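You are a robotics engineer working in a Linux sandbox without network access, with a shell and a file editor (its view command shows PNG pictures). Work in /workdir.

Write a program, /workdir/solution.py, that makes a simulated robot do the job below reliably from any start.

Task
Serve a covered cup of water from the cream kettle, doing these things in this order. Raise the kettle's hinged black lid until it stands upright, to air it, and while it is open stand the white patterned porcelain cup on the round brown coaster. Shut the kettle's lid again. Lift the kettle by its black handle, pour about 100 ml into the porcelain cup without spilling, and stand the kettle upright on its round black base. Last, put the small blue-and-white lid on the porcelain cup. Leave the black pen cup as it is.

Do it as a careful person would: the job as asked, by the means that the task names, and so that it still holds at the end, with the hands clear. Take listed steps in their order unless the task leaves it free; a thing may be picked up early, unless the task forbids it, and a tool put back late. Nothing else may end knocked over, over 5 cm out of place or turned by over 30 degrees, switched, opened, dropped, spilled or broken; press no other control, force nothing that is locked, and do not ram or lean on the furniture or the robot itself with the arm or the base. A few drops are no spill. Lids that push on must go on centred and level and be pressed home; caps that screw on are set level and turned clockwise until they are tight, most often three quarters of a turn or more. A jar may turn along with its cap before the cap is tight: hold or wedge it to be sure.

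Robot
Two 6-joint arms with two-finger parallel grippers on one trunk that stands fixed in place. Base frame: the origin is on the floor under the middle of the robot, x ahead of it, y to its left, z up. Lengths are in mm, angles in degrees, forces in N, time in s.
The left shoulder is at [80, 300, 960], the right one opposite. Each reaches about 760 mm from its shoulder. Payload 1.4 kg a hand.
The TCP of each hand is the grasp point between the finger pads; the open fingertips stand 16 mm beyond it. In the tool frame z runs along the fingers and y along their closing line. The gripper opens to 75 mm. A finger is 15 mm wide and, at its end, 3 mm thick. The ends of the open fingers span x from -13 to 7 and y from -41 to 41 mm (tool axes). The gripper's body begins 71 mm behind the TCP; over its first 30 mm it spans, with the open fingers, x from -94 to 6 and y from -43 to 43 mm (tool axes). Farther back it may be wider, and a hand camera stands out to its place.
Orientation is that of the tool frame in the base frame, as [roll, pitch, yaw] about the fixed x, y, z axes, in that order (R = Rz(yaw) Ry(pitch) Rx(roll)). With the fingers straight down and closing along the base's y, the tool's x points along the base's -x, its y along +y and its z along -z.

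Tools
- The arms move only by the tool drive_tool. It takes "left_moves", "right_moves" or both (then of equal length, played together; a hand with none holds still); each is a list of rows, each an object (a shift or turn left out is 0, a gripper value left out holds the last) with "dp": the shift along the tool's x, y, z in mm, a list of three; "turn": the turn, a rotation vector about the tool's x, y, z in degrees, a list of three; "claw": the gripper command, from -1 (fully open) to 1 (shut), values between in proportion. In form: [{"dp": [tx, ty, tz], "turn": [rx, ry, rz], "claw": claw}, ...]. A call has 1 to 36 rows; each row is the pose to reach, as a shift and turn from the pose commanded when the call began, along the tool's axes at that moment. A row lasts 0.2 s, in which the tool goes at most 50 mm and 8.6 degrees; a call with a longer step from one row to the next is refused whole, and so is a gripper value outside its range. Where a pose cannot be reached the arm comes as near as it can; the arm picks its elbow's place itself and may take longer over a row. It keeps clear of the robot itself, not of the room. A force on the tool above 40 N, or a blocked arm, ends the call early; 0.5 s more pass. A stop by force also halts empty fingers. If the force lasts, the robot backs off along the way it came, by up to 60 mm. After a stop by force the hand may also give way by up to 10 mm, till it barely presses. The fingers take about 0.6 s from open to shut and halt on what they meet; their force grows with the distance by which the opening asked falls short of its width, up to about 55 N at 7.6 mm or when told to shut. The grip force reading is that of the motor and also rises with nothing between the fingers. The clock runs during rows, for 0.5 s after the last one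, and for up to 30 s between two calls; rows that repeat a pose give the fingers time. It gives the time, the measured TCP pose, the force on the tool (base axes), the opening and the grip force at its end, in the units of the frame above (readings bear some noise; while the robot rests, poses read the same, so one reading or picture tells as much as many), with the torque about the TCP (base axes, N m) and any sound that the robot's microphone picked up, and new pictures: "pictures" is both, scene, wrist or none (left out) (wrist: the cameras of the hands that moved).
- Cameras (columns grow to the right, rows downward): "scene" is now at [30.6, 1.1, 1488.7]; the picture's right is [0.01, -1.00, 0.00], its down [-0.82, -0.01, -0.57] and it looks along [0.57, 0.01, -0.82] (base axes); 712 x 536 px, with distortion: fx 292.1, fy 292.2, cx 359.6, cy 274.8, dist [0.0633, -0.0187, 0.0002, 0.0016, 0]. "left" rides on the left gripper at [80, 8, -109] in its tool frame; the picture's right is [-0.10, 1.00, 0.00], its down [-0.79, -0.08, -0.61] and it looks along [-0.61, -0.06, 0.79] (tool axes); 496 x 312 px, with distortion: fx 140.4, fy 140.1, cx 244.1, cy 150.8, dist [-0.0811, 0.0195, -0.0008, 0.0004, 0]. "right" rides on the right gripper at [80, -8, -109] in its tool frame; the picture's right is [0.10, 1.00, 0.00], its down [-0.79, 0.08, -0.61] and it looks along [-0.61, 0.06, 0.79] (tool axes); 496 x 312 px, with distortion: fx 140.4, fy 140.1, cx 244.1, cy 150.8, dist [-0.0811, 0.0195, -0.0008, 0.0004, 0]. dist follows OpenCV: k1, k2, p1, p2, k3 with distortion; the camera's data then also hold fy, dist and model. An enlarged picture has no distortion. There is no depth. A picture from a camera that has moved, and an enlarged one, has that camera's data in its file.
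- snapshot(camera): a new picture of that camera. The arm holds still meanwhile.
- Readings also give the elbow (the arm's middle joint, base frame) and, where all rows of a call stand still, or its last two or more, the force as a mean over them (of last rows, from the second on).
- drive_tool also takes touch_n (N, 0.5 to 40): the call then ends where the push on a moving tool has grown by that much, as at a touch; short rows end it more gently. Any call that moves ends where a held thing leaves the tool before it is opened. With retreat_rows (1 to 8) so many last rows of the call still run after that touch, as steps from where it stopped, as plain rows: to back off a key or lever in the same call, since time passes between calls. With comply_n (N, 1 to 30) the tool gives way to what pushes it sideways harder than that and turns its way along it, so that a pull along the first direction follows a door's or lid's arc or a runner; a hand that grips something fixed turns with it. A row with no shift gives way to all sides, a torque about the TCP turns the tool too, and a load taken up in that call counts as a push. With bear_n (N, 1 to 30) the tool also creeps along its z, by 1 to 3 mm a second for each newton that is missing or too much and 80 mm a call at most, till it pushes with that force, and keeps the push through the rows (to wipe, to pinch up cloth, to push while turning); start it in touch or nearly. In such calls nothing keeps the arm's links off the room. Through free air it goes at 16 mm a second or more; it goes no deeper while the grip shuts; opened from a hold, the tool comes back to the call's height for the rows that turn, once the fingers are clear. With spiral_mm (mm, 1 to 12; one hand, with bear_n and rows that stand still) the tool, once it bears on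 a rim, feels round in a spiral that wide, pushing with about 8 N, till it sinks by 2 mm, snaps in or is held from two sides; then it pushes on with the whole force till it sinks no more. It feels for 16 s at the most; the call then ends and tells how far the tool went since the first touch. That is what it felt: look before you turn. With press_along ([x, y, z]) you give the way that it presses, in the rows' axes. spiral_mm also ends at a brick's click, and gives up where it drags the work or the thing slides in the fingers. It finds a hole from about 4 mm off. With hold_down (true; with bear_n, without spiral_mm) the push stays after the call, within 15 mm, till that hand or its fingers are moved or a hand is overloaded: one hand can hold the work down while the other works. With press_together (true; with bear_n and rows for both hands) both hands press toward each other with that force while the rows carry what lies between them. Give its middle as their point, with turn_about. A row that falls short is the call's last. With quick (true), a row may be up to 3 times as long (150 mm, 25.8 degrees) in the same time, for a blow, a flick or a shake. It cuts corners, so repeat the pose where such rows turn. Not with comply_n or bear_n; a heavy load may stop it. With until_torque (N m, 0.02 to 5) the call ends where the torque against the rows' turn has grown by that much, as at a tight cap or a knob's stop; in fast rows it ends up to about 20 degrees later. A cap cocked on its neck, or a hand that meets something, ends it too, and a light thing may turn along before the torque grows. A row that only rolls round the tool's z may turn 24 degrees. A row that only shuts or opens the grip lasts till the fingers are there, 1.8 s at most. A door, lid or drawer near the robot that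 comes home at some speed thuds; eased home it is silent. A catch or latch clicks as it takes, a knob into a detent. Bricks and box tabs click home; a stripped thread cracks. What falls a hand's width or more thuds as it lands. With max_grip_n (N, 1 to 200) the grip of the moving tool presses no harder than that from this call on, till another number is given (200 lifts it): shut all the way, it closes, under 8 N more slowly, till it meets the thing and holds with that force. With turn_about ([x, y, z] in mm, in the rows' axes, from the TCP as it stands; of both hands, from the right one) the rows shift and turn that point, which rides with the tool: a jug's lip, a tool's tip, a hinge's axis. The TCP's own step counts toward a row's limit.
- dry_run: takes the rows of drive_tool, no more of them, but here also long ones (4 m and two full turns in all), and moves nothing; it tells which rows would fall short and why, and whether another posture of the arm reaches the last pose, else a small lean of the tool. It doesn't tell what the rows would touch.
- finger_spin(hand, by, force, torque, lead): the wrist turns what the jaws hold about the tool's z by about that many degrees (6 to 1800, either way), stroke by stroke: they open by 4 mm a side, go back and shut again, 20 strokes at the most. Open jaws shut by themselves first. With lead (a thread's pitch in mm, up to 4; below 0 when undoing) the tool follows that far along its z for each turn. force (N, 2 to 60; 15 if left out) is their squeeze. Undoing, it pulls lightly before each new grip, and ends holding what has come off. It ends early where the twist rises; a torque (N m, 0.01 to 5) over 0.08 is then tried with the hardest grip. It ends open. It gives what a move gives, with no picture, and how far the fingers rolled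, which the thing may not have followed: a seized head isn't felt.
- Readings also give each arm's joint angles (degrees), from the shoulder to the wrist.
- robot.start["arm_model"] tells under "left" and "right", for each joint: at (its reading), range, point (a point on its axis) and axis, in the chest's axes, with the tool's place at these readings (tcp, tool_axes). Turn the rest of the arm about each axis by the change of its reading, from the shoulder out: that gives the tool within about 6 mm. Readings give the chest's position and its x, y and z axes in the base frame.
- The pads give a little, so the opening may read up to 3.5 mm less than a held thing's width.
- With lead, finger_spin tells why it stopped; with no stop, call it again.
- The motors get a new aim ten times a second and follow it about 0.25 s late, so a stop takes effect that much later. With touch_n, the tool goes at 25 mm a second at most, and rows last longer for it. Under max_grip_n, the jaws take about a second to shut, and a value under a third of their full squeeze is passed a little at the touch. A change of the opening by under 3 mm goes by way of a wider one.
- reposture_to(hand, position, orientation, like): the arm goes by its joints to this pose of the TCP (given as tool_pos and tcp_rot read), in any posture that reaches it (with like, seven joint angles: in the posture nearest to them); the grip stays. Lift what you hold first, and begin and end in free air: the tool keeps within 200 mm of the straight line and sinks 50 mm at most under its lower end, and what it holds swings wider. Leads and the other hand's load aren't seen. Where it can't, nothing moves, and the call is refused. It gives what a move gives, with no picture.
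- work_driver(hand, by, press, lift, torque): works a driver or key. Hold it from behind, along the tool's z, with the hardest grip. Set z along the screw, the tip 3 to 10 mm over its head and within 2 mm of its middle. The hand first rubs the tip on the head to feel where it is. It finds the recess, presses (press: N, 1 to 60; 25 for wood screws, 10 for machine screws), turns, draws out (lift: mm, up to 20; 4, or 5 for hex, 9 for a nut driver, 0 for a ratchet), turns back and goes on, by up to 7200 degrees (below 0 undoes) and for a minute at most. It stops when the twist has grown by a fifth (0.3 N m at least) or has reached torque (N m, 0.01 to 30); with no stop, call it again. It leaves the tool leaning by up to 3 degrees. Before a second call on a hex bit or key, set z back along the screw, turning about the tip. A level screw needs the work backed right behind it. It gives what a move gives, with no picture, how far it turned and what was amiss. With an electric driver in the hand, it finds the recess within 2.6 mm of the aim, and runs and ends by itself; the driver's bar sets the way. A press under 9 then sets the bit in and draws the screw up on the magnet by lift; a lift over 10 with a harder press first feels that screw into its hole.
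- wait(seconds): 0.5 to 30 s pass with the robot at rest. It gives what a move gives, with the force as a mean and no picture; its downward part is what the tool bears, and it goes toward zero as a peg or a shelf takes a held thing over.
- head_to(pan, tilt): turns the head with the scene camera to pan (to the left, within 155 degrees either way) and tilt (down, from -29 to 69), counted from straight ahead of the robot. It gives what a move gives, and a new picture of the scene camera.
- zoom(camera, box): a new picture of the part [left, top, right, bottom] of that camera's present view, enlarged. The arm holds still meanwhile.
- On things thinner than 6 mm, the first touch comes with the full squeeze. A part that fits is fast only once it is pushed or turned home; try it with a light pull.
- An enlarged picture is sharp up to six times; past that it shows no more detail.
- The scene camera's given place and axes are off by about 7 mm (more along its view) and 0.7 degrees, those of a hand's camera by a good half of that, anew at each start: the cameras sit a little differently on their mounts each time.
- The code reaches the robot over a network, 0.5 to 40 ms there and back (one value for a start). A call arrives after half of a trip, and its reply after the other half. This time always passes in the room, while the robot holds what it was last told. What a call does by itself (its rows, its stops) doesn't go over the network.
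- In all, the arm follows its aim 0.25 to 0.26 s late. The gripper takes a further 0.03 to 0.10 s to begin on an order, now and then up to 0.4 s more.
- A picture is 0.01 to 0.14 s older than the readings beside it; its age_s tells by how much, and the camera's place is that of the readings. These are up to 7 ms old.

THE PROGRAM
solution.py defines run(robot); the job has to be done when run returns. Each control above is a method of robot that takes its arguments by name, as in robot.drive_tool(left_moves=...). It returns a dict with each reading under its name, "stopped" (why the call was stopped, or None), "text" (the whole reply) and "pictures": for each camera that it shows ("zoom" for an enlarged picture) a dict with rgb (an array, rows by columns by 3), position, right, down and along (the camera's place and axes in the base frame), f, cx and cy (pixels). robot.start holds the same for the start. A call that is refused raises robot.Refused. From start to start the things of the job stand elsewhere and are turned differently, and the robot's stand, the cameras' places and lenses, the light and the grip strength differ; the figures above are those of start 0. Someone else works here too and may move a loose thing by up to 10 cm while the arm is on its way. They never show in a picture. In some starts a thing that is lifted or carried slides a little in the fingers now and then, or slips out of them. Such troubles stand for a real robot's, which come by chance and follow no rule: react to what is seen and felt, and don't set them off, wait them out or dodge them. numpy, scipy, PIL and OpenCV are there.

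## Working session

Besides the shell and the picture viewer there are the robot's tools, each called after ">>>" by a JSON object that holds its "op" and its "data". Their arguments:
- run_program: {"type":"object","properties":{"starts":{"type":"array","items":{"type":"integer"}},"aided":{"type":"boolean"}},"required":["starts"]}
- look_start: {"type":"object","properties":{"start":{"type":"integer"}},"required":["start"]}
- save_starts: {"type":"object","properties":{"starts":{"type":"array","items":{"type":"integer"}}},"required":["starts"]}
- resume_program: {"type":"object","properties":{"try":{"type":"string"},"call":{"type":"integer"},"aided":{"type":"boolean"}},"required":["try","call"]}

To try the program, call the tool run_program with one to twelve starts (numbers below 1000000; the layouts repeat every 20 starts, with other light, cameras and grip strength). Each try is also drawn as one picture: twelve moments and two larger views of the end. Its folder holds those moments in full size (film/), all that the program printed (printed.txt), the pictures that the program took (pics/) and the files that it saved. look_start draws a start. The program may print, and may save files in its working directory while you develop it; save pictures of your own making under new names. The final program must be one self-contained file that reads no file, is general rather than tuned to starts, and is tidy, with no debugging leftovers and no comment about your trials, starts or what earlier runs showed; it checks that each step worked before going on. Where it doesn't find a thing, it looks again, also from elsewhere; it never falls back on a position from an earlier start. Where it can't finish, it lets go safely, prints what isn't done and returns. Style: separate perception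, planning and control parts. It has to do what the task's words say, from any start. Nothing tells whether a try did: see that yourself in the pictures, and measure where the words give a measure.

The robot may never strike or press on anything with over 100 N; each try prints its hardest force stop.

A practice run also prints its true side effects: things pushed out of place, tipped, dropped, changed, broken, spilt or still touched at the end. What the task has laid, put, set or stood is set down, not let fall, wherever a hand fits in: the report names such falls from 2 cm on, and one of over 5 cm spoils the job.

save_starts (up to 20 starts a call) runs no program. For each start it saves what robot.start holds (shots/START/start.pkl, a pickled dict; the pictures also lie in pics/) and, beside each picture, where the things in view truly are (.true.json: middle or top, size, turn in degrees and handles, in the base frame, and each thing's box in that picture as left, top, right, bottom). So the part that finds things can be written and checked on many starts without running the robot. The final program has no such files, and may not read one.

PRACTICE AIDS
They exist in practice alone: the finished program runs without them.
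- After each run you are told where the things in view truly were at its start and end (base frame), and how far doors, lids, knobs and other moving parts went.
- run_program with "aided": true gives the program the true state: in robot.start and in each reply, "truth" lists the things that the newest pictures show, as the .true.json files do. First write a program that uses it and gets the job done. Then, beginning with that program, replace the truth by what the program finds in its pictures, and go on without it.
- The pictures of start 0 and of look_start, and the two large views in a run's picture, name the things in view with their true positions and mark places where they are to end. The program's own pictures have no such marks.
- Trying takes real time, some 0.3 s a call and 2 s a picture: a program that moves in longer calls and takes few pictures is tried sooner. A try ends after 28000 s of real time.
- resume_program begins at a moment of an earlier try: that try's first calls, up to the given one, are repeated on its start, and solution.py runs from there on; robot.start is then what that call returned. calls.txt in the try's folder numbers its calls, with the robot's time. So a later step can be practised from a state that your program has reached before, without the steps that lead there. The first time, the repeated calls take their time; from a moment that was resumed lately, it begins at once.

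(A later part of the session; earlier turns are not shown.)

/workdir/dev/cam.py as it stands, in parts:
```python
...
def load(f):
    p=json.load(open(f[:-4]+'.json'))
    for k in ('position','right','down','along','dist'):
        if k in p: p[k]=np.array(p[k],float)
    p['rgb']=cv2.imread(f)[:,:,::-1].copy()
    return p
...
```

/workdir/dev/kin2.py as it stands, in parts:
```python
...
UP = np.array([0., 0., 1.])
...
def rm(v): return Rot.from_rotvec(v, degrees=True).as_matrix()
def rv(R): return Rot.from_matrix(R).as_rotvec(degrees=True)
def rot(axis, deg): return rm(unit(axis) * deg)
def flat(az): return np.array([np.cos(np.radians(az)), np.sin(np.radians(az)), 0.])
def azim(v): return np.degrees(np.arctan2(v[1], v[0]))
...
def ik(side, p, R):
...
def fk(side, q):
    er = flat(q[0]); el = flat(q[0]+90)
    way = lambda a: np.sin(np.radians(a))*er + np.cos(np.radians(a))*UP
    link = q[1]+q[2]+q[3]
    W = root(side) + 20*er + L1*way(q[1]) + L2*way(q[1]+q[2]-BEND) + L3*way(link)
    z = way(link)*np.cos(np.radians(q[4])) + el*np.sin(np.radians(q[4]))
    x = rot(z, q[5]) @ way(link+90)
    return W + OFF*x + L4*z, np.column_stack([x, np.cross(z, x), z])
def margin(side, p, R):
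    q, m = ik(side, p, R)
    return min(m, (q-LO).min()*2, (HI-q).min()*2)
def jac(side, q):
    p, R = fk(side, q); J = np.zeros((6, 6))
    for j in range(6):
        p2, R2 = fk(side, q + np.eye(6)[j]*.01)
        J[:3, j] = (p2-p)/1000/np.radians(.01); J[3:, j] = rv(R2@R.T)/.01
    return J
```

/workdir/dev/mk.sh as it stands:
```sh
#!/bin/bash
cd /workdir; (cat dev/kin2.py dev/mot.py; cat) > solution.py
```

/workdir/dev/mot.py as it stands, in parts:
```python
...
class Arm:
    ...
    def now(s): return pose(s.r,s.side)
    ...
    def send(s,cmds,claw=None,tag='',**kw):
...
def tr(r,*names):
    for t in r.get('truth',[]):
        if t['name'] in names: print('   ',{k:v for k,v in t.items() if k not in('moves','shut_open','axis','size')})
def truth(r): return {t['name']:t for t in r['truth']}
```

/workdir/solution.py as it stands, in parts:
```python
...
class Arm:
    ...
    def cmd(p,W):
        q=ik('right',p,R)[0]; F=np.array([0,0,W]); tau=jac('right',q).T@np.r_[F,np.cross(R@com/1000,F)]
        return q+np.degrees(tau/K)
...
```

```bash
cd /workdir && sed -n '/^def run/,$p' solution.py && cat dev/cam.py dev/mont.py truth.py && cat runs/009_start0/calls.txt | tail -20
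```

```text
def run(robot):
    A=Arm(robot,'right'); log=[]
    q=ik('right',*A.now())[0]; A.cmd=fk('right',q+np.array([-13,-93,-22,-33,-2,161])/100)
    K=np.array([80,80,80,12,10,10.])
    R=tool_axes(20,25); g=np.array([717.5,-52.3,908])
    com=R.T@np.array([-8,115,-40.])
    def cmd(p,W):
        q=ik('right',p,R)[0]; F=np.array([0,0,W]); tau=jac('right',q).T@np.r_[F,np.cross(R@com/1000,F)]
        return q+np.degrees(tau/K)
    R=rot([0,1,0],-5)@R
    p=g+[-50,0,120]; qn=cmd(p,13); qc=ik('right',*A.cmd)[0]; A.p,A.R=p,R; print(qn-ik('right',p,R)[0], fk('right',qn)[0]-p)
    r=A.send([fk('right',qc+(qn-qc)*f) for f in np.linspace(0,1,16)[1:]],tag='W')
    tr(robot.snapshot(camera='right'),'kettle')
    A.r=robot.wait(seconds=3); A.show('wait'); print(A.r['right_torque']); tr(robot.snapshot(camera='right'),'kettle')
    for k in (1,3,12):
        if r['stopped']: break
        r=A.send([A.cmd]*k,tag='hold%d'%k)
    tr(robot.snapshot(camera='right'),'kettle')
import json,cv2,numpy as np
def load(f):
    p=json.load(open(f[:-4]+'.json'))
    for k in ('position','right','down','along','dist'):
        if k in p: p[k]=np.array(p[k],float)
    p['rgb']=cv2.imread(f)[:,:,::-1].copy()
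    return p
def proj(p,X):
    d=np.array(X,float)-p['position']
    x,y,z=d@p['right'],d@p['down'],d@p['along']
    x=x/z;y=y/z
    k=p.get('dist',np.zeros(5)); r=x*x+y*y; g=1+k[0]*r+k[1]*r*r
    xd=x*g+2*k[2]*x*y+k[3]*(r+2*x*x); yd=y*g+k[2]*(r+2*y*y)+2*k[3]*x*y
    return np.stack([p['cx']+p['f']*xd,p['cy']+p.get('fy',p['f'])*yd],-1)
def ray(p,u,v):
    d=p['along']+(u-p['cx'])/p['f']*p['right']+(v-p['cy'])/p['f']*p['down']
    return d/np.linalg.norm(d)
def line(im,p,X,c,s=1):
    cv2.polylines(im,[np.int32(((proj(p,X)+.5)*s-.5)*16)],False,c,1,cv2.LINE_AA,4)
from scipy.spatial.transform import Rotation as Rot
TH=np.linspace(0,2*np.pi,121)
def circ(c,r,z,t=TH): return np.stack([c[0]+r*np.cos(t),c[1]+r*np.sin(t),np.full_like(t,z)],1)
def adj(p,e):
    q=dict(p); R=Rot.from_rotvec(e[3:],degrees=True).as_matrix(); q['position']=p['position']+e[:3]
    for k in('right','down','along'): q[k]=R@p[k]
    return q
import sys,glob
from PIL import Image, ImageDraw
def mont(fs,out='pics/m.png',cols=3,w=560):
    ims=[Image.open(f).convert('RGB') for f in fs]
    ims=[i.resize((w,int(i.height*w/i.width)),Image.LANCZOS) for i in ims]
    h=max(i.height for i in ims); rows=(len(ims)+cols-1)//cols
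    W=Image.new('RGB',(cols*w,rows*h))
    for k,(i,f) in enumerate(zip(ims,fs)):
        ImageDraw.Draw(i).text((3,3),f.split('/')[-1],fill=(0,255,0))
        W.paste(i,((k%cols)*w,(k//cols)*h))
    W.save(out)
if __name__=='__main__':
    cols=int(sys.argv[1]); w=int(sys.argv[2]); mont(sys.argv[3:],cols=cols,w=w)
import json,pickle,sys
import numpy as np
def things(s):
    out={}
    for c in ('scene','left','right'):
        for t in json.load(open(f'shots/{s}/pics/000_{c}.true.json'))['things']:
            out.setdefault(t['name'],t)
    return out
if __name__=='__main__':
  for s in range(20):
    T=things(s)
    d=pickle.load(open(f'shots/{s}/start.pkl','rb'))
    print(s, 'head',d['head pan, tilt'],'chest',d['chest position'], d['scene']['position'] if 'scene' in d else d['pictures']['scene']['position'])
    for n in ('kettle','kettle lid','kettle switch','kettle base','porcelain cup','coaster','cup lid','pen cup'):
        t=T.get(n)
        if t: print('   ',{k:v for k,v in t.items() if k not in('box','moves','now','tilt')})
        else: print('   ',n,'missing')
25 41.6 s drive_tool
26 42.8 s drive_tool
27 44.5 s drive_tool
28 45.6 s drive_tool
29 46.7 s drive_tool
30 47.8 s drive_tool
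31 48.9 s drive_tool
32 48.9 s zoom
33 50.2 s drive_tool
34 50.2 s zoom
35 52.0 s drive_tool
36 52.0 s zoom
37 53.7 s drive_tool
38 53.7 s zoom
39 55.4 s drive_tool
40 55.4 s zoom
41 57.2 s drive_tool
42 57.2 s zoom
43 58.8 s drive_tool
44 58.8 s zoom
```

View /workdir/start0/pics/000_scene.png

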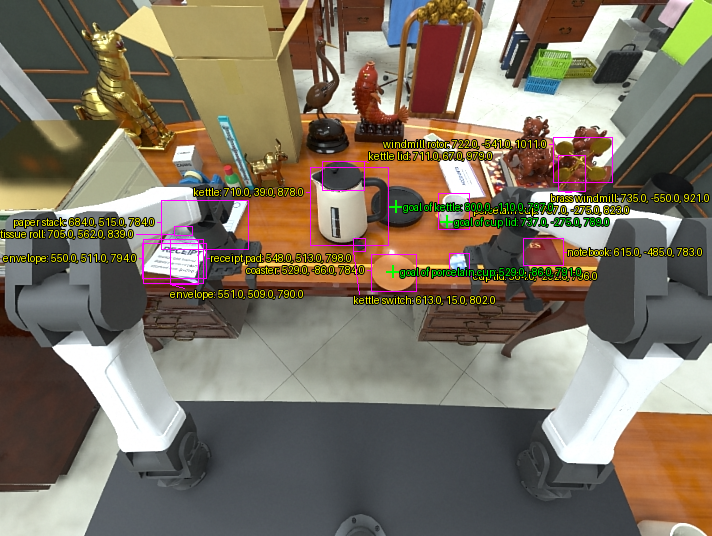

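```bash
cd /workdir && for r in 009 010 011 012 013; do echo == $r; ls runs/${r}_start0; tail -25 runs/${r}_start0/printed.txt | cut -c1-420; done; python3 -c "
import pickle
d=pickle.load(open('shots/0/start.pkl','rb'))
print(d['arm_model']); print(d['text'])"; cat shots/0/pics/000_scene.true.json
```

```text
== 009
calls.txt
film
film.png
pics
printed.txt
solution.py
31.9 r   pos [494.8 -60.1 950.7] err [-0.3 -0.1 -0.3] [-0.3  0.   0.1] lead [ 19 -77 -67  48 -19  53] F [1.2, -1.2, -2.8] w 34.9 0.0 
34.2 r   pos [651.9 -76.1 958.2] err [0.2 0.1 0.2] [ 0.   0.1 -0. ] lead [-24  68 -46  21  27 -43] F [-7.5, -3.3, -1.2] w 50.9 0.1 
36.1 r   pos [686.2 -65.  914.6] err [ 1.6 -0.8  6.6] [ 0.2 -0.6  0.1] lead [-10 116 -40 -71   8 -20] F [-7.7, -2.6, 1.7] w 50.9 0.0 
42.8 r settled5  pos [686.9 -65.1 912.2] err [ 2.3 -0.9  4.2] [ 0.4 -0.7 -0. ] lead [  0 275 174 209  22  94] F [2.8, 0.5, 8.6] w 50.9 0.1 
44.5 r   pos [716.  -53.5 906.9] err [-1.5 -1.2 -1.1] [-0.5  0.8 -0.2] lead [  9  70 -14 -81   6  35] F [-9.4, -3.6, 0.6] w 51.0 0.2 
48.9 r settled4  pos [717.9 -53.  907.5] err [ 0.4 -0.7 -0.5] [ 0.   0.  -0.2] lead [ -24 -106   38  -72   31   33] F [5.0, 0.8, -0.8] w 51.0 0.2 
50.2 r grip  pos [717.7 -54.6 905.7] err [ 0.2 -2.3 -2.3] [-0.9 -0.3  0.5] lead [-13 -93 -22 -33  -2 161] F [0.8, 1.8, -0.4] w 23.2 54.5 
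    {'name': 'porcelain cup', 'centre': [529.0, -84.0, 830.0], 'yaw': -107.0, 'tilt': 0, 'foot_top_z': [788.0, 873.0]}
    {'name': 'kettle', 'centre': [716.0, 40.0, 881.0], 'yaw': -93.0, 'tilt': 4, 'foot_top_z': [777.0, 986.0], 'handles': [[711.0, -54.0, 894.0]]}
52.0 r   pos [710.6 -53.5 907.6] err [ -6.9  -1.2 -20.4] [-2.8  2.2  0.6] lead [ -11 -143 -169  -76   29  212] F [-6.7, -3.1, -4.3] w 23.2 55.0 
[-0.24, -0.74, -0.03]
    {'name': 'kettle', 'centre': [713.0, 41.0, 881.0], 'yaw': -94.0, 'tilt': 3, 'foot_top_z': [779.0, 983.0], 'handles': [[707.0, -52.0, 895.0]]}
53.7 r   pos [707.3 -56.8 912.8] err [-10.2  -4.5 -35.2] [-3.5  4.2  0.6] lead [ -42 -191 -253 -153   74  216] F [-7.1, -1.3, -7.6] w 23.1 54.6 
[-0.34, -0.65, -0.05]
    {'name': 'kettle', 'centre': [710.0, 38.0, 884.0], 'yaw': -95.0, 'tilt': 4, 'foot_top_z': [779.0, 989.0], 'handles': [[703.0, -55.0, 900.0]]}
55.4 r   pos [706.9 -57.7 916.6] err [-10.6  -5.4 -51.4] [-4.   6.1  0.5] lead [ -34 -213 -151 -276   72  192] F [-9.5, -1.6, -7.6] w 23.1 54.5 
[-0.26, -0.65, -0.11]
    {'name': 'kettle', 'centre': [710.0, 37.0, 886.0], 'yaw': -95.0, 'tilt': 6, 'foot_top_z': [778.0, 995.0], 'handles': [[702.0, -56.0, 904.0]]}
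57.2 r   pos [703.9 -59.5 922.9] err [-13.6  -7.2 -65.1] [-4.8  8.1  0.3] lead [ -34 -267 -203 -390   93  188] F [-7.0, -2.3, -8.2] w 22.9 54.2 
[-0.32, -0.5, -0.05]
    {'name': 'kettle', 'centre': [706.0, 34.0, 890.0], 'yaw': -96.0, 'tilt': 9, 'foot_top_z': [776.0, 1004.0], 'handles': [[699.0, -58.0, 910.0]]}
      TEXT ['stops so far: 1', 'stopped in row 3 (right hand): the arm was blocked; the commanded pose is now the measured one']
58.8 r q stopped in row 3 (right hand): the arm was blocked; the commanded pose is now the measured one pos [700.7 -60.3 927.6] err [-16.8  -8.  -60.4] [-5.3  8.4  0.4] lead [  -52  -634  -353 -1035   174   366] F [-8.0, -3.5, -2.8] w 22.8 54.8 
58.8 r settled1 stopped in row 3 (right hand): the arm was blocked; the commanded pose is now the measured one pos [700.7 -60.3 927.6] err [0. 0. 0.] [0. 0. 0.] lead [0 0 0 0 0 0] F [-8.0, -3.5, -2.8] w 22.8 54.8 
    {'name': 'kettle', 'centre': [704.0, 32.0, 893.0], 'yaw': -97.0, 'tilt': 11, 'foot_top_z': [774.0, 1012.0], 'handles': [[696.0, -60.0, 916.0]]}
== 010
calls.txt
film
film.png
pics
printed.txt
solution.py
51.8 r W2  pos [712.4 -54.2 906. ] err [ -5.1  -1.9 -17. ] [-1.8  1.8  0.7] lead [  -5 -151 -187 -128   38  243] F [-3.4, -0.1, -2.8] w 23.2 54.9 
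     tau [ 7.7 16.5 13.9  6.  -0.7 -4.3] K [917.5  62.6  42.6  26.7  10.4  10.1] cmd [ 8.   5.6 37.1]
    {'name': 'kettle', 'centre': [715.0, 41.0, 880.0], 'yaw': -94.0, 'tilt': 3, 'foot_top_z': [777.0, 984.0], 'handles': [[709.0, -53.0, 893.0]]}
53.4 r W4  pos [711.4 -54.7 908.6] err [ -6.1  -2.4 -14.4] [-1.9  2.4  0.6] lead [  -4 -253 -151 -361   96  342] F [10.3, 5.4, -3.7] w 23.2 55.3 
     tau [  9.6  16.6  -6.3 -12.8  -1.3  -6. ] K [1294.6   37.7  -23.8  -20.3    7.5   10. ] cmd [11.2  9.5 54.8]
    {'name': 'kettle', 'centre': [714.0, 40.0, 881.0], 'yaw': -94.0, 'tilt': 3, 'foot_top_z': [778.0, 985.0], 'handles': [[707.0, -53.0, 895.0]]}
54.9 r W6  pos [711.  -54.5 908.8] err [ -6.5  -2.2 -14.2] [-1.5  2.7  0.4] lead [  -2 -363 -186 -477  143  402] F [-1.3, -1.7, -6.7] w 23.2 54.2 
     tau [-8.1 43.6 30.2 13.  -5.8 -7.5] K [-2192.3    68.9    93.3    15.6    23.3    10.6] cmd [13.1 12.5 75.2]
    {'name': 'kettle', 'centre': [714.0, 40.0, 882.0], 'yaw': -95.0, 'tilt': 4, 'foot_top_z': [777.0, 986.0], 'handles': [[707.0, -53.0, 895.0]]}
56.5 r W7  pos [710.3 -54.3 910.2] err [ -7.2  -2.  -12.8] [-1.5  2.9  0.4] lead [  -6 -405 -191 -569  171  453] F [14.5, 5.2, -5.4] w 23.1 55.4 
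     tau [ -2.1  28.5  -3.1 -13.5  -4.7  -7.7] K [-209.    40.4   -9.5  -13.6   15.6    9.8] cmd [14.4 13.7 84.1]
    {'name': 'kettle', 'centre': [714.0, 40.0, 882.0], 'yaw': -95.0, 'tilt': 4, 'foot_top_z': [777.0, 987.0], 'handles': [[706.0, -54.0, 895.0]]}
      TEXT ['stops so far: 1', 'stopped in row 5 (right hand): the arm was blocked; the commanded pose is now the measured one']
58.5 r W8 stopped in row 5 (right hand): the arm was blocked; the commanded pose is now the measured one pos [708.7 -55.1 908.3] err [ -8.8  -2.8 -14.7] [-2.9  3.4  0.7] lead [ -19 -474 -169 -726  230  621] F [-1.8, -0.2, 0.2] w 23.1 54.9 
     tau [ 4.9 -5.3 -2.7 -2.5  1.4 -2.2] K [147.   -6.4  -9.1  -2.   -3.4   2.1] cmd [0. 0. 0.]
    {'name': 'kettle', 'centre': [712.0, 40.0, 882.0], 'yaw': -95.0, 'tilt': 4, 'foot_top_z': [779.0, 985.0], 'handles': [[705.0, -53.0, 897.0]]}
== 011
calls.txt
film
film.png
pics
printed.txt
solution.py
[ 0.  -5.  -3.5 -8.9  2.6  5.8] [ 14.1  18.3 121.7]
52.0 r W  pos [694.9 -57.  926.7] err [ -2.6  -4.7 -21.3] [-0.6  3.  -0.5] lead [   34  -656  -311 -1074   249   523] F [21.1, 9.0, -10.4] w 22.9 54.9 
    {'name': 'kettle', 'centre': [696.0, 34.0, 890.0], 'yaw': -95.0, 'tilt': 9, 'foot_top_z': [776.0, 1004.0], 'handles': [[690.0, -59.0, 910.0]]}
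      TEXT ['stops so far: 1', 'stopped in row 3 (right hand): the arm was blocked; the commanded pose is now the measured one']
53.6 r hold stopped in row 3 (right hand): the arm was blocked; the commanded pose is now the measured one pos [690.9 -59.7 916.7] err [ -6.6  -7.4 -31.3] [-2.5  4.3 -0.3] lead [   24  -687  -340 -1204   299   640] F [-6.6, -3.7, -3.5] w 22.6 54.9 
    {'name': 'kettle', 'centre': [694.0, 32.0, 888.0], 'yaw': -95.0, 'tilt': 8, 'foot_top_z': [777.0, 998.0], 'handles': [[687.0, -61.0, 906.0]]}
      TEXT ['stops so far: 1']
54.7 r hold  pos [690.8 -59.7 916.3] err [-0.1  0.  -0.4] [ 0.   0.1 -0. ] lead [  0  -6  10 -14  -2  -5] F [-0.9, -0.5, -2.2] w 22.8 55.0 
    {'name': 'kettle', 'centre': [694.0, 32.0, 888.0], 'yaw': -95.0, 'tilt': 7, 'foot_top_z': [777.0, 998.0], 'handles': [[687.0, -61.0, 906.0]]}
      TEXT ['stops so far: 1']
55.9 r hold  pos [690.8 -59.7 916.2] err [-0.1  0.  -0.5] [ 0.   0.1 -0. ] lead [  0  -7   9 -12  -2  -5] F [-0.7, -0.3, -0.8] w 22.8 54.6 
    {'name': 'kettle', 'centre': [693.0, 32.0, 888.0], 'yaw': -95.0, 'tilt': 7, 'foot_top_z': [777.0, 998.0], 'handles': [[687.0, -61.0, 906.0]]}
== 012
calls.txt
film
film.png
pics
printed.txt
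solution.py
[  0.   -6.5  -4.6 -15.4   2.6   7.6] [ 10.9  18.8 178.8]
      TEXT ['stops so far: 1', 'stopped in row 8 (right hand): the arm was blocked; the commanded pose is now the measured one']
52.9 r W stopped in row 8 (right hand): the arm was blocked; the commanded pose is now the measured one pos [687.6 -62.3 918.3] err [ -9.9 -10.  -39.7] [-3.3  6.3 -0.5] lead [   31  -853  -441 -2074   313   820] F [-11.1, -4.0, -3.8] w 22.8 54.9 
    {'name': 'kettle', 'centre': [680.0, 27.0, 888.0], 'yaw': -89.0, 'tilt': 7, 'foot_top_z': [777.0, 999.0], 'handles': [[683.0, -65.0, 907.0]]}
56.4 r wait  pos [687.7 -62.3 917.8] err [ 0.1  0.  -0.5] [-0.   0.1 -0. ] lead [  1 -11  17 -17  -2  -4] F [-2.2, -0.2, -1.3] w 22.8 55.1 
[-0.17, -0.18, 0.13]
    {'name': 'kettle', 'centre': [680.0, 27.0, 888.0], 'yaw': -89.0, 'tilt': 7, 'foot_top_z': [777.0, 999.0], 'handles': [[683.0, -65.0, 907.0]]}
      TEXT ['stops so far: 1']
57.1 r hold1  pos [687.7 -62.3 917.8] err [ 0.1  0.  -0.5] [ 0.   0.  -0.1] lead [ -1  -6   1   5   9 -10] F [-0.8, -2.3, -1.4] w 22.8 55.0 
      TEXT ['stops so far: 1']
57.8 r hold1  pos [687.7 -62.3 917.8] err [ 0.1  0.  -0.5] [ 0.   0.  -0.1] lead [ -1  -6   1   5   9 -10] F [-1.4, -1.0, -2.2] w 22.8 54.7 
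      TEXT ['stops so far: 1']
58.7 r hold2  pos [687.7 -62.3 917.8] err [ 0.1  0.  -0.5] [ 0.1  0.  -0. ] lead [ 2 -6  0  5 -4 -8] F [-1.3, -1.7, -1.1] w 22.8 55.8 
      TEXT ['stops so far: 1']
59.6 r hold2  pos [687.7 -62.3 917.8] err [ 0.1  0.  -0.5] [ 0.1  0.  -0. ] lead [ 2 -6  0  5 -4 -8] F [-0.8, -0.6, -1.3] w 22.8 55.4 
      TEXT ['stops so far: 1']
60.8 r hold3  pos [687.7 -62.3 917.8] err [ 0.1  0.  -0.5] [ 0.1  0.  -0. ] lead [ 2 -6  0  5 -4 -8] F [-2.0, -1.8, -1.1] w 22.8 54.7 
      TEXT ['stops so far: 1']
62.5 r hold6  pos [688.1 -62.3 917.7] err [ 0.5  0.  -0.6] [ 0.1  0.  -0. ] lead [  3 -17  19  -2  -5  -8] F [-1.7, -1.4, -1.1] w 22.8 55.3 
    {'name': 'kettle', 'centre': [680.0, 28.0, 888.0], 'yaw': -89.0, 'tilt': 7, 'foot_top_z': [777.0, 999.0], 'handles': [[683.0, -65.0, 907.0]]}
== 013
calls.txt
film
film.png
pics
printed.txt
solution.py
[  0.   -6.3  -4.7 -15.6   2.5   7.6] [  1.9  15.  173.3]
      TEXT ['stops so far: 1', 'stopped in row 15 (right hand): the arm was blocked; the commanded pose is now the measured one']
54.3 r W stopped in row 15 (right hand): the arm was blocked; the commanded pose is now the measured one pos [639.8 -75.8 944.8] err [-27.7 -23.5 -83.2] [-9.1 14.3 -0.7] lead [   40  -958  -569 -2780   408   994] F [-8.3, -4.0, -8.5] w 22.6 55.1 
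    {'name': 'kettle', 'centre': [632.0, 9.0, 901.0], 'yaw': -92.0, 'tilt': 19, 'foot_top_z': [769.0, 1034.0], 'handles': [[633.0, -81.0, 932.0]]}
57.8 r wait  pos [640.7 -75.  945.5] err [0.9 0.8 0.7] [ 0.3 -0.3  0.1] lead [  1   1 -11  48 -15  -8] F [-0.1, -2.1, -6.2] w 22.8 54.9 
[-0.68, 0.09, 0.17]
    {'name': 'kettle', 'centre': [632.0, 9.0, 902.0], 'yaw': -92.0, 'tilt': 19, 'foot_top_z': [768.0, 1035.0], 'handles': [[634.0, -80.0, 933.0]]}
    {'name': 'kettle', 'centre': [632.0, 9.0, 902.0], 'yaw': -92.0, 'tilt': 19, 'foot_top_z': [768.0, 1035.0], 'handles': [[634.0, -80.0, 933.0]]}
{'left': {'at': [-0.35, 26.71, 0.0, 93.37, 59.93, 89.41, -0.27], 'range': [[-148.0, 173.0], [-88.0, 118.0], [0.0, 0.0], [2.0, 175.0], [-88.0, 88.0], [2.0, 178.0], [-118.0, 118.0]], 'point': [[60.0, 300.0, -40.9], [80.0, 300.1, 0.0], [80.0, 300.1, 0.0], [198.6, 300.8, 235.8], [440.7, 302.3, 165.0], [480.2, 302.5, 91.0], [440.7, 301.9, 55.7]], 'axis': [[0.0, 0.0, -1.0], [-0.006, 1.0, 0.0], [0.0, 0.0, 0.0], [-0.006, 1.0, 0.0], [-0.006, 1.0, 0.0], [1.0, 0.006, -0.0001], [0.0, 0.0103, 0.9999]], 'slides': [False, False, False, False, False, False, False], 'tcp': [396.7, 300.5, -75.3], 'tool_axes': [[-1.0, -0.0013, 0.0], [-0.0013, 0.9999, -0.0103], [0.0, -0.0103, -0.9999]]}, 'right': {'at': [0.28, 26.8, 0.0, 93.37, 59.92, 89.73, -0.33], 'range': [[-148.0, 173.0], [-88.0, 118.0], [0.0, 0.0], [2.0, 175.0], [-88.0, 88.0], [2.0, 178.0], [-118.0, 118.0]], 'point': [[60.0, -300.0, -40.9], [80.0, -299.9, 0.0], [80.0, -299.9, 0.0], [199.0, -299.3, 235.6], [441.0, -298.1, 164.4], [480.4, -297.9, 90.3], [440.8, -298.0, 55.1]], 'axis': [[0.0, 0.0, 1.0], [-0.0049, 1.0, 0.0], [0.0, 0.0, 0.0], [-0.0049, 1.0, 0.0], [-0.0049, 1.0, 0.0], [-1.0, -0.0049, 0.0016], [-0.0016, 0.0048, -1.0]], 'slides': [False, False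, False, False, False, False, False], 'tcp': [396.6, -297.8, -75.8], 'tool_axes': [[-0.9999, -0.0107, 0.0015], [-0.0107, 0.9999, 0.0048], [-0.0016, 0.0048, -1.0]]}}
t: 0.0
left_tool_pos: [396.7, 300.4, 884.7]
left_tcp_rot: [-179.4, 0.0, -179.9]
left_contact_force: [-1.0, 0.0, -1.0]
left_torque: [0.01, 0.03, -0.02]
left_width: 75.0
left_finger_force: 0.2
left_joint angles: [-0.3, 26.7, 0.0, 93.4, 59.9, 89.4, -0.3]
left_elbow: [198.9, 301.1, 1196.0]
right_tool_pos: [396.8, -297.8, 884.2]
right_tcp_rot: [179.7, -0.1, -179.4]
right_contact_force: [0.1, 0.1, -0.5]
right_torque: [-0.01, 0.03, 0.0]
right_width: 75.0
right_finger_force: 0.0
right_joint angles: [0.3, 26.8, 0.0, 93.4, 59.9, 89.7, -0.3]
right_elbow: [198.9, -298.9, 1196.0]
chest position: [0.1, 0.1, 960.0]
chest axes: [[1.0, 0.0, 0.0], [0.0, 1.0, 0.0], [0.0, 0.0, 1.0]]
head pan, tilt: [0.8, 55.2]
{"time_s": 0.0, "things": [{"name": "kettle lid", "centre": [711.0, 67.0, 979.0], "handles": [[710.0, 83.0, 1002.0]], "moves": "turns", "axis": [1.0, 0.0, 0.0], "pivot": [710.0, 8.0, 979.0], "now": -0.0, "shut_open": [0.0, 82.0], "box": [322, 161, 364, 190]}, {"name": "porcelain cup", "centre": [737.0, -275.0, 823.0], "size": [76.0, 74.0, 85.0], "yaw": -134.0, "tilt": 0, "foot_top_z": [780.0, 865.0], "box": [438, 193, 469, 229]}, {"name": "coaster", "centre": [529.0, -86.0, 784.0], "size": [128.0, 125.0, 8.0], "yaw": 170.0, "tilt": 0, "foot_top_z": [780.0, 788.0], "box": [371, 254, 416, 291]}, {"name": "kettle", "centre": [710.0, 39.0, 878.0], "size": [219.0, 156.0, 196.0], "yaw": -90.0, "tilt": 0, "foot_top_z": [780.0, 976.0], "handles": [[710.0, -55.0, 893.0]], "box": [310, 167, 388, 245]}, {"name": "kettle base", "top": [800.0, -110.0, 797.0], "size": [20.0, 20.0], "yaw": 90.0}, {"name": "cup lid", "centre": [564.0, -292.0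, 796.0], "size": [80.0, 80.0, 32.0], "yaw": 179.0, "tilt": 0, "foot_top_z": [780.0, 812.0], "box": [449, 253, 469, 276]}, {"name": "pen cup", "centre": [615.0, -435.0, 836.0], "size": [72.0, 70.0, 100.0], "yaw": -90.0, "tilt": 0, "foot_top_z": [786.0, 886.0]}, {"name": "receipt pad", "centre": [548.0, 513.0, 798.0], "size": [210.0, 100.0, 4.0], "yaw": -98.0, "tilt": 0, "foot_top_z": [796.0, 800.0], "box": [142, 243, 206, 278]}, {"name": "envelope", "centre": [550.0, 511.0, 794.0], "size": [220.0, 110.0, 4.0], "yaw": -105.0, "tilt": 0, "foot_top_z": [792.0, 796.0], "box": [143, 239, 203, 283]}, {"name": "envelope", "centre": [551.0, 509.0, 790.0], "size": [220.0, 110.0, 4.0], "yaw": -110.0, "tilt": 0, "foot_top_z": [788.0, 792.0], "box": [170, 239, 198, 284]}, {"name": "notebook", "centre": [615.0, -485.0, 783.0], "size": [170.0, 100.0, 6.0], "yaw": -90.0, "tilt": 0, "foot_top_z": [780.0, 786.0], "box": [523, 238, 563, 265]}, {"name": "kettle switch", "centre": [613.0, 15.0, 802.0], "handles": [[609.0, 12.0, 806.0]], "moves": "turns", "axis": [0.5, -0.87, 0.0], "pivot": [647.0, 34.0, 802.0], "now": -0.0, "shut_open": [0.0, 14.0], "box": [353, 238, 365, 251]}, {"name": "paper stack", "centre": [684.0, 515.0, 784.0], "size": [200.0, 280.0, 8.0], "yaw": -93.0, "tilt": 0, "foot_top_z": [780.0, 788.0], "box": [161, 200, 248, 249]}, {"name": "tissue roll", "centre": [705.0, 562.0, 839.0], "size": [96.0, 91.0, 102.0], "yaw": -90.0, "tilt": 0, "foot_top_z": [788.0, 890.0], "box": [174, 226, 192, 235]}, {"name": "brass windmill", "centre": [735.0, -550.0, 921.0], "size": [56.0, 56.0, 190.0], "yaw": -125.0, "tilt": 0, "foot_top_z": [826.0, 1016.0], "box": [558, 155, 585, 191]}, {"name": "windmill rotor", "centre": [722.0, -541.0, 1011.0], "moves": "turns", "axis": [0.82, -0.57, 0.0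], "pivot": [722.0, -541.0, 1011.0], "now": 0.0, "shut_open": [0.0, 360.0], "box": [553, 137, 612, 182]}]}
```

```bash
cd /workdir && dev/mk.sh <<'E'
def run(robot):
    global VERB
    VERB=False
    A=Arm(robot,'right')
    q=ik('right',*A.now())[0]; A.cmd=fk('right',q+np.array([-13,-93,-22,-33,-2,161])/100)
    p0,R0=A.now()
    def rows(p,R,n,hold):
        pc,Rc=A.cmd; w=rv(R@Rc.T)
        return [{'dp':list(Rc.T@(p-pc)*f),'turn':list(rv(Rc.T@rm(w*f)@Rc))} for f in list(np.linspace(0,1,n+1)[1:])+[1]*hold]
    def att(tag,p,R,**kw):
        t0=A.r['t']
        try: A.r=r=robot.drive_tool(right_moves=rows(p,R,6,3),**kw)
        except robot.Refused as e: print(tag,'refused',e); return
        pm,Rm=A.now()
        print(tag,kw,'dt %.1f'%(r['t']-t0),'lag',p-pm,round(np.linalg.norm(p-pm)),rv(R@Rm.T),round(np.linalg.norm(rv(R@Rm.T)),1),'dq',ik('right',p,R)[0]-ik('right',pm,Rm)[0],'m',round(margin('right',p,R)),r['stopped'], 'REACH' if 'reach' in r['text'] else '')
        A.cmd=(pm,Rm) if r['stopped'] else (p,R)
        A.r=robot.drive_tool(right_moves=rows(p0,R0,6,1)); A.cmd=(p0,R0)
    for d in (60,80,95,110,130): att('up%d'%d,p0+[-15,-5,d],R0)
    for a in (10,13,16,20,25): att('roll%d'%a,p0,R0@rot(UP,a))
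    ax=flat(110)
    for a in (13,16,20,25): att('pitch%d'%a,p0+[-10,-3,0],rot(ax,-a)@R0)
    tr(robot.snapshot(camera='right'),'kettle')
E
```

```text
(no output)
```

>>> {"op": "resume_program", "data": {"try": "009_start0", "call": 33, "aided": true}}

```text
start 0: the program ran to its end; ended at 110 s after 29 calls; force stops 0; side effects: kettle is still touched; picture: runs/014_start0/film.png
truly, at the start (base frame, mm): kettle lid middle [711.0, 67.0, 979.0], turned to -0.0 degrees (shut 0.0, open 82.0); porcelain cup middle [737.0, -275.0, 823.0], turned -134.0 degrees; coaster middle [529.0, -86.0, 784.0], turned 170.0 degrees; kettle middle [710.0, 39.0, 878.0], turned -90.0 degrees; kettle base top [800.0, -110.0, 797.0], turned 90.0 degrees; cup lid middle [564.0, -292.0, 796.0], turned 179.0 degrees; pen cup middle [615.0, -435.0, 836.0], turned -90.0 degrees; receipt pad middle [548.0, 513.0, 798.0], turned -98.0 degrees; envelope middle [550.0, 511.0, 794.0], turned -105.0 degrees; envelope middle [551.0, 509.0, 790.0], turned -110.0 degrees; notebook middle [615.0, -485.0, 783.0], turned -90.0 degrees; kettle switch middle [613.0, 15.0, 802.0], turned to -0.0 degrees (shut 0.0, open 14.0); paper stack middle [684.0, 515.0, 784.0], turned -93.0 degrees; tissue roll middle [705.0, 562.0, 839.0], turned -90.0 degrees; brass windmill middle [735.0, -550.0, 921.0], turned -125.0 degrees; windmill rotor middle [722.0, -541.0, 1011.0], turned to 0.0 degrees (shut 0.0, open 360.0)
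truly, at the end (base frame, mm): kettle lid middle [753.0, 55.0, 981.0], turned to -0.0 degrees (shut 0.0, open 82.0); porcelain cup middle [524.0, -80.0, 830.0], turned -102.0 degrees; coaster middle [511.0, -67.0, 784.0], turned 168.0 degrees; kettle middle [742.0, 27.0, 881.0], turned -105.0 degrees; kettle base top [800.0, -110.0, 797.0], turned 90.0 degrees; cup lid middle [564.0, -292.0, 796.0], turned 179.0 degrees; kettle base middle [800.0, -110.0, 791.0], turned -90.0 degrees; kettle switch middle [640.0, 29.0, 807.0], turned to 0.0 degrees (shut 0.0, open 14.0); wide desk drawer middle [713.0, 165.0, 667.0], slid to 0.0 (shut 0.0, open 320.0); receipt pad middle [548.0, 513.0, 798.0], turned -98.0 degrees; envelope middle [550.0, 511.0, 794.0], turned -105.0 degrees; envelope middle [551.0, 509.0, 790.0], turned -110.0 degrees; envelope middle [955.0, -349.0, 786.0], turned 7.0 degrees; envelope middle [957.0, -348.0, 782.0], turned 7.0 degrees; pen cup middle [615.0, -435.0, 836.0], turned -90.0 degrees; bull figurine middle [917.0, 334.0, 862.0], turned -80.0 degrees
truly, parts that move: kettle lid turns from 0 (shut) to 82 (open) degrees: -0 at the start, -0 to -0 on the way, -0 at the end; kettle switch turns from 0 (shut) to 14 (open) degrees: -0 at the start, -0 to -0 on the way, 0 at the end; windmill rotor turns from 0 (shut) to 360 (open) degrees: 0 at the start, 0 to 0 on the way, 0 at the end; wide desk drawer slides from 0 (shut) to 320 (open) mm: 0 at the start, 0 to 0 on the way, 0 at the end
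up60 {} dt 2.4 lag [ 4.7  2.6 50.7] 51 [ 3.2 -4.2 -0.2] 5.2 dq [-0.2 -3.6 -1.  -0.4  0.7  1.3] m 27 None 
up80 {} dt 2.3 lag [ 6.8  6.5 65.2] 66 [ 4.1 -6.2  0.2] 7.4 dq [-0.  -4.2 -1.6 -1.4  0.9  1.3] m 20 None 
up95 {} dt 2.3 lag [10.   8.8 74.3] 75 [ 5.1 -8.   0.4] 9.5 dq [-0.  -4.5 -1.6 -3.2  1.4  1.5] m 15 None 
up110 {} dt 2.3 lag [15.3 12.  83.8] 86 [  6.3 -10.1   0.6] 11.9 dq [-0.  -4.1 -2.9 -4.6  1.7  1.6] m 9 None 
up130 {} dt 2.9 lag [24.6 18.3 92.5] 97 [  8.9 -13.8   0.6] 16.4 dq [-0.  -4.4 -1.8 -9.8  2.4  2.5] m 1 stopped in row 9 (right hand): the arm was blocked; the commanded pose is now the measured one 
roll10 {} dt 2.3 lag [0.2 8.2 0.9] 8 [ 4.1 -0.4 -0.6] 4.2 dq [ 0.2 -0.3  1.8 -3.2  0.9  3.7] m 26 None 
roll13 {} dt 2.3 lag [-0.7 10.   3.1] 10 [ 4.5  0.1 -0.3] 4.5 dq [ 0.2 -0.2  1.  -2.2  1.4  4.1] m 26 None 
roll16 {} dt 2.3 lag [-1.5 13.   5.2] 14 [ 4.9 -0.1 -0.1] 4.9 dq [ 0.4 -0.5  1.2 -2.4  1.5  4.3] m 26 None 
roll20 {} dt 2.3 lag [-1.9 15.8  8.5] 18 [ 5.1 -0.5  0.6] 5.2 dq [ 0.5 -0.7  1.3 -2.7  2.2  4.1] m 27 None 
roll25 {} dt 2.3 lag [-2.3 19.8 12.4] 23 [ 5.6 -0.8  1.2] 5.8 dq [ 0.7 -0.8  1.  -2.7  2.7  4.3] m 28 None 
pitch13 {} dt 2.3 lag [-5.9  1.3  2.6] 7 [0.2 0.8 0.7] 1.1 dq [ 0.1 -1.5  1.6  0.6  0.7  0.4] m 69 None 
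pitch16 {} dt 2.3 lag [-6.5  1.5  2.7] 7 [0.3 0.6 0.8] 1.0 dq [ 0.1 -1.6  2.1 -0.   0.8  0.4] m 74 None 
pitch20 {} dt 2.4 lag [-5.3  2.9  3. ] 7 [ 0.6 -0.4  1.1] 1.3 dq [ 0.1 -1.   2.  -1.6  1.   0.4] m 80 None 
pitch25 {} dt 2.3 lag [-4.7  4.6  3.6] 7 [ 0.8 -1.5  1.2] 2.0 dq [ 0.3 -0.4  1.7 -3.   0.9  0.2] m 77 None 
    {'name': 'kettle', 'centre': [742.0, 27.0, 881.0], 'yaw': -105.0, 'tilt': 2, 'foot_top_z': [779.0, 982.0], 'handles': [[717.0, -63.0, 897.0]]}
```

```bash
cd /workdir && dev/mk.sh <<'E'
def run(robot):
    global VERB
    VERB=False
    A=Arm(robot,'right')
    q=ik('right',*A.now())[0]; A.cmd=fk('right',q+np.array([-13,-93,-22,-33,-2,161])/100)
    p0,R0=A.now()
    def rows(p,R,n,hold):
        pc,Rc=A.cmd; w=rv(R@Rc.T)
        return [{'dp':list(Rc.T@(p-pc)*f),'turn':list(rv(Rc.T@rm(w*f)@Rc))} for f in list(np.linspace(0,1,n+1)[1:])+[1]*hold]
    def ex(r): return [l for l in r['text'].split('\n') if not l.startswith(('t:','left_','right_','chest','head','left joints','right joints','stops so')) and l.strip()]
    def rep(tag,p,R,t0):
        r=A.r; pm,Rm=A.now()
        print(tag,'dt %.1f'%(r['t']-t0),'pos',pm-p0,'lag',p-pm,round(np.linalg.norm(p-pm)),rv(R@Rm.T),round(np.linalg.norm(rv(R@Rm.T)),1),'dq',ik('right',p,R)[0]-ik('right',pm,Rm)[0],'m',round(margin('right',p,R)),'F',r['right_contact_force'],r['right_torque'],ex(r))
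    def back():
        A.r=robot.reposture_to(hand='right',position=list(p0),orientation=list(Rot.from_matrix(R0).as_euler('xyz',degrees=True))); A.cmd=(p0,R0)
    def att(tag,p,R,**kw):
        t0=A.r['t']
        try: A.r=r=robot.drive_tool(right_moves=rows(p,R,6,3),**kw)
        except robot.Refused as e: print(tag,'refused',e); return
        rep(tag+str(kw),p,R,t0)
        back()
    p=p0+[-25,-8,135]; R=rot(flat(110),-3)@R0
    att('plain',p,R)
    t0=A.r['t']; A.r=robot.reposture_to(hand='right',position=list(p),orientation=list(Rot.from_matrix(R).as_euler('xyz',degrees=True))); rep('repost',p,R,t0)
    t0=A.r['t']; A.r=robot.wait(seconds=2); rep('wait',p,R,t0); tr(robot.snapshot(camera='right'),'kettle')
    back()
    att('',p,R,quick=True)
    att('',p,R,touch_n=40)
    att('',p,R,until_torque=5)
    att('',p,R,comply_n=30)
    tr(robot.snapshot(camera='right'),'kettle')
E
```

```text
(no output)
```

>>> {"op": "resume_program", "data": {"try": "009_start0", "call": 33, "aided": true}}

```text
start 0: the program ran to its end; ended at 77 s after 15 calls; force stops 0; side effects: kettle is still touched; picture: runs/015_start0/film.png
truly, at the start (base frame, mm): kettle lid middle [711.0, 67.0, 979.0], turned to -0.0 degrees (shut 0.0, open 82.0); porcelain cup middle [737.0, -275.0, 823.0], turned -134.0 degrees; coaster middle [529.0, -86.0, 784.0], turned 170.0 degrees; kettle middle [710.0, 39.0, 878.0], turned -90.0 degrees; kettle base top [800.0, -110.0, 797.0], turned 90.0 degrees; cup lid middle [564.0, -292.0, 796.0], turned 179.0 degrees; pen cup middle [615.0, -435.0, 836.0], turned -90.0 degrees; receipt pad middle [548.0, 513.0, 798.0], turned -98.0 degrees; envelope middle [550.0, 511.0, 794.0], turned -105.0 degrees; envelope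 middle [551.0, 509.0, 790.0], turned -110.0 degrees; notebook middle [615.0, -485.0, 783.0], turned -90.0 degrees; kettle switch middle [613.0, 15.0, 802.0], turned to -0.0 degrees (shut 0.0, open 14.0); paper stack middle [684.0, 515.0, 784.0], turned -93.0 degrees; tissue roll middle [705.0, 562.0, 839.0], turned -90.0 degrees; brass windmill middle [735.0, -550.0, 921.0], turned -125.0 degrees; windmill rotor middle [722.0, -541.0, 1011.0], turned to 0.0 degrees (shut 0.0, open 360.0)
truly, at the end (base frame, mm): kettle lid middle [706.0, 61.0, 982.0], turned to -0.0 degrees (shut 0.0, open 82.0); porcelain cup middle [529.0, -84.0, 830.0], turned -107.0 degrees; coaster middle [512.0, -67.0, 784.0], turned 168.0 degrees; kettle middle [703.0, 32.0, 882.0], turned -84.0 degrees; kettle base top [800.0, -110.0, 797.0], turned 90.0 degrees; cup lid middle [564.0, -292.0, 796.0], turned 179.0 degrees; kettle switch middle [605.0, -3.0, 812.0], turned to 0.0 degrees (shut 0.0, open 14.0); kettle base middle [800.0, -110.0, 791.0], turned -90.0 degrees; wide desk drawer middle [713.0, 165.0, 667.0], slid to 0.0 (shut 0.0, open 320.0); receipt pad middle [548.0, 513.0, 798.0], turned -98.0 degrees; envelope middle [550.0, 511.0, 794.0], turned -105.0 degrees; envelope middle [551.0, 509.0, 790.0], turned -110.0 degrees; pen cup middle [615.0, -435.0, 836.0], turned -90.0 degrees; envelope middle [955.0, -349.0, 786.0], turned 7.0 degrees; envelope middle [957.0, -348.0, 782.0], turned 7.0 degrees
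truly, parts that move: kettle lid turns from 0 (shut) to 82 (open) degrees: -0 at the start, -0 to -0 on the way, -0 at the end; kettle switch turns from 0 (shut) to 14 (open) degrees: -0 at the start, -0 to -0 on the way, 0 at the end; windmill rotor turns from 0 (shut) to 360 (open) degrees: 0 at the start, 0 to 0 on the way, 0 at the end; wide desk drawer slides from 0 (shut) to 320 (open) mm: 0 at the start, 0 to 0 on the way, 0 at the end
plain{} dt 2.9 pos [-44.4 -21.4  24.7] lag [ 19.4  13.4 110.3] 113 [  8.2 -13.6   0.5] 15.9 dq [-0.1 -6.  -2.6 -6.9  1.9  2.1] m 19 F [-1.2, 0.0, -1.5] [0.07, -0.42, 0.01] ['stopped in row 9 (right hand): the arm was blocked; the commanded pose is now the measured one']
repost dt 0.9 pos [-44.4 -21.2  30.9] lag [ 19.4  13.2 104.1] 107 [  7.5 -13.3   0.4] 15.3 dq [-0.  -5.4 -2.8 -6.9  1.5  1.8] m 19 F [-1.6, -1.7, -13.6] [-0.48, -0.37, -0.11] []
wait dt 2.4 pos [-44.3 -21.5  31.2] lag [ 19.3  13.5 103.8] 106 [  7.6 -13.2   0.3] 15.3 dq [ 0.  -5.4 -2.7 -6.9  1.4  2. ] m 19 F [-1.6, -1.0, -12.5] [-0.55, -0.37, -0.1] []
    {'name': 'kettle', 'centre': [670.0, 13.0, 896.0], 'yaw': -93.0, 'tilt': 14, 'foot_top_z': [772.0, 1021.0], 'handles': [[668.0, -78.0, 922.0]]}
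{'quick': True} dt 2.8 pos [-41.8 -24.4  25.4] lag [ 16.8  16.4 109.6] 112 [  8.2 -13.3   0.7] 15.6 dq [ 0.2 -6.2 -2.4 -6.7  1.9  2.3] m 19 F [2.5, 1.0, -1.6] [0.04, -0.46, -0.07] ['stopped in row 9 (right hand): the arm was blocked; the commanded pose is now the measured one']
{'touch_n': 40} dt 7.1 pos [-44.5 -23.7  27.2] lag [ 19.5  15.7 107.8] 111 [  8.6 -13.7   0.5] 16.1 dq [-0.  -5.9 -2.2 -7.6  2.   2.5] m 19 F [-1.2, 0.0, -1.4] [0.13, -0.4, 0.08] ['stopped in row 9 (right hand): the arm was blocked; the commanded pose is now the measured one']
{'until_torque': 5} dt 2.3 pos [-44. -23.  31.] lag [ 19.  15. 104.] 107 [  8.2 -13.1   0.4] 15.4 dq [ 0.  -5.3 -2.8 -6.9  1.8  2.4] m 19 F [11.3, 4.3, -8.6] [-0.59, -0.28, -0.12] []
{'comply_n': 30} dt 2.8 pos [-43.4 -26.1  24.7] lag [ 18.4  18.1 110.3] 113 [  8.6 -13.6   0.9] 16.2 dq [ 0.2 -6.  -2.7 -7.1  2.3  2.5] m 19 F [-2.2, -0.3, -1.9] [0.09, -0.39, 0.04] ['stopped in row 9 (right hand): the arm was blocked; the commanded pose is now the measured one']
    {'name': 'kettle', 'centre': [703.0, 32.0, 882.0], 'yaw': -84.0, 'tilt': 3, 'foot_top_z': [779.0, 985.0], 'handles': [[713.0, -61.0, 898.0]]}
```

```bash
cd /workdir && cat runs/015_start0/printed.txt
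```

```text
plain{} dt 2.9 pos [-44.4 -21.4  24.7] lag [ 19.4  13.4 110.3] 113 [  8.2 -13.6   0.5] 15.9 dq [-0.1 -6.  -2.6 -6.9  1.9  2.1] m 19 F [-1.2, 0.0, -1.5] [0.07, -0.42, 0.01] ['stopped in row 9 (right hand): the arm was blocked; the commanded pose is now the measured one']
repost dt 0.9 pos [-44.4 -21.2  30.9] lag [ 19.4  13.2 104.1] 107 [  7.5 -13.3   0.4] 15.3 dq [-0.  -5.4 -2.8 -6.9  1.5  1.8] m 19 F [-1.6, -1.7, -13.6] [-0.48, -0.37, -0.11] []
wait dt 2.4 pos [-44.3 -21.5  31.2] lag [ 19.3  13.5 103.8] 106 [  7.6 -13.2   0.3] 15.3 dq [ 0.  -5.4 -2.7 -6.9  1.4  2. ] m 19 F [-1.6, -1.0, -12.5] [-0.55, -0.37, -0.1] []
    {'name': 'kettle', 'centre': [670.0, 13.0, 896.0], 'yaw': -93.0, 'tilt': 14, 'foot_top_z': [772.0, 1021.0], 'handles': [[668.0, -78.0, 922.0]]}
{'quick': True} dt 2.8 pos [-41.8 -24.4  25.4] lag [ 16.8  16.4 109.6] 112 [  8.2 -13.3   0.7] 15.6 dq [ 0.2 -6.2 -2.4 -6.7  1.9  2.3] m 19 F [2.5, 1.0, -1.6] [0.04, -0.46, -0.07] ['stopped in row 9 (right hand): the arm was blocked; the commanded pose is now the measured one']
{'touch_n': 40} dt 7.1 pos [-44.5 -23.7  27.2] lag [ 19.5  15.7 107.8] 111 [  8.6 -13.7   0.5] 16.1 dq [-0.  -5.9 -2.2 -7.6  2.   2.5] m 19 F [-1.2, 0.0, -1.4] [0.13, -0.4, 0.08] ['stopped in row 9 (right hand): the arm was blocked; the commanded pose is now the measured one']
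{'until_torque': 5} dt 2.3 pos [-44. -23.  31.] lag [ 19.  15. 104.] 107 [  8.2 -13.1   0.4] 15.4 dq [ 0.  -5.3 -2.8 -6.9  1.8  2.4] m 19 F [11.3, 4.3, -8.6] [-0.59, -0.28, -0.12] []
{'comply_n': 30} dt 2.8 pos [-43.4 -26.1  24.7] lag [ 18.4  18.1 110.3] 113 [  8.6 -13.6   0.9] 16.2 dq [ 0.2 -6.  -2.7 -7.1  2.3  2.5] m 19 F [-2.2, -0.3, -1.9] [0.09, -0.39, 0.04] ['stopped in row 9 (right hand): the arm was blocked; the commanded pose is now the measured one']
    {'name': 'kettle', 'centre': [703.0, 32.0, 882.0], 'yaw': -84.0, 'tilt': 3, 'foot_top_z': [779.0, 985.0], 'handles': [[713.0, -61.0, 898.0]]}
```

```bash
cd /workdir
cat >> dev/mot.py <<'E'
KPTS={('kettle','centre'):(-31,0,98),('kettle','handles'):(-125,0,113),('kettle lid','pivot'):(-62,0,199),('kettle lid','handles'):(13,0,222),('kettle switch','pivot'):(-36,63,22)}
def kpose(r):
    T=truth(r); a=[];b=[]
    for (n,k),v in KPTS.items():
        if n in T and k in T[n]: a.append(v); b.append(np.ravel(T[n][k]))
    a=np.array(a,float); b=np.array(b,float)
    if len(a)<3: return None
    R=Rot.align_vectors(b-b.mean(0),a-a.mean(0))[0].as_matrix()
    return b.mean(0)-R@a.mean(0),R
def kshow(robot,A):
    k=kpose(robot.snapshot(camera='scene')); p,R=A.now()
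    if k is None: print('   kettle not seen'); return
    o,K=k; low=o[2]-78*np.hypot(K[2,0],K[2,1])
    print('   K foot',o,'low %.0f'%(low-780),'az %.1f fwd %.1f side %.1f'%(azim(K[:,0]),np.degrees(np.arcsin(-K[2,0])),np.degrees(np.arcsin(K[2,1]))),'| TCP in K',K.T@(p-o),'z',100*K.T@R[:,2],'y',100*K.T@R[:,1])
    return k
E
dev/mk.sh <<'E'
def run(robot):
    global VERB
    VERB=False
    A=Arm(robot,'right')
    q=ik('right',*A.now())[0]; A.cmd=fk('right',q+np.array([-13,-93,-22,-33,-2,161])/100)
    p0,R0=A.now()
    o,Kr=kshow(robot,A)
    com=R0.T@(o+Kr@[-8,0,70]-p0)
    K=np.array([80,80,80,10,10,10.])
    def ff(q,W):
        p,R=fk('right',q); F=np.array([0,0,W]); return np.degrees(jac('right',q).T@np.r_[F,np.cross(R@com/1000,F)]/K)
    def sendq(qn,n):
        qc=ik('right',*A.cmd)[0]
        A.send([fk('right',qc+(qn-qc)*f) for f in np.linspace(0,1,n+1)[1:]]+[fk('right',qn)]*2,tag='q',until_torque=5)
        pm,Rm=A.now(); qm=ik('right',pm,Rm)[0]
        print(A.r['t'],'pos',pm-p0,'dq',np.round(100*(qn-qm)).astype(int),'unit',np.round(100*ff(qm,1)).astype(int),'W',(qn-qm)/ff(qm,1),'lag',round(np.linalg.norm(A.cmd[0]-pm)),'F',A.r['right_contact_force'],A.r['right_torque'],A.r['right_width'])
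        return qm
    Rl=(rot(np.cross(Kr[:,2],UP),4))@R0
    for tgt in ([-15,-5,30],[-40,-15,70],[-100,-15,130]):
        qt=ik('right',p0+tgt,Rl)[0]
        if tgt[2]==30: qn=qt+ff(qt,10)
        else: qn=qn+qt-ql+ff(qt,10)-ff(ql,10)
        ql=qt
        for i in range(4):
            qm=sendq(qn,10 if i==0 else 4)
            if A.r['stopped']: return
            if i in(0,3): kshow(robot,A)
            if i<3: qn=qn+(qt-qm)
E
```

```text
(no output)
```

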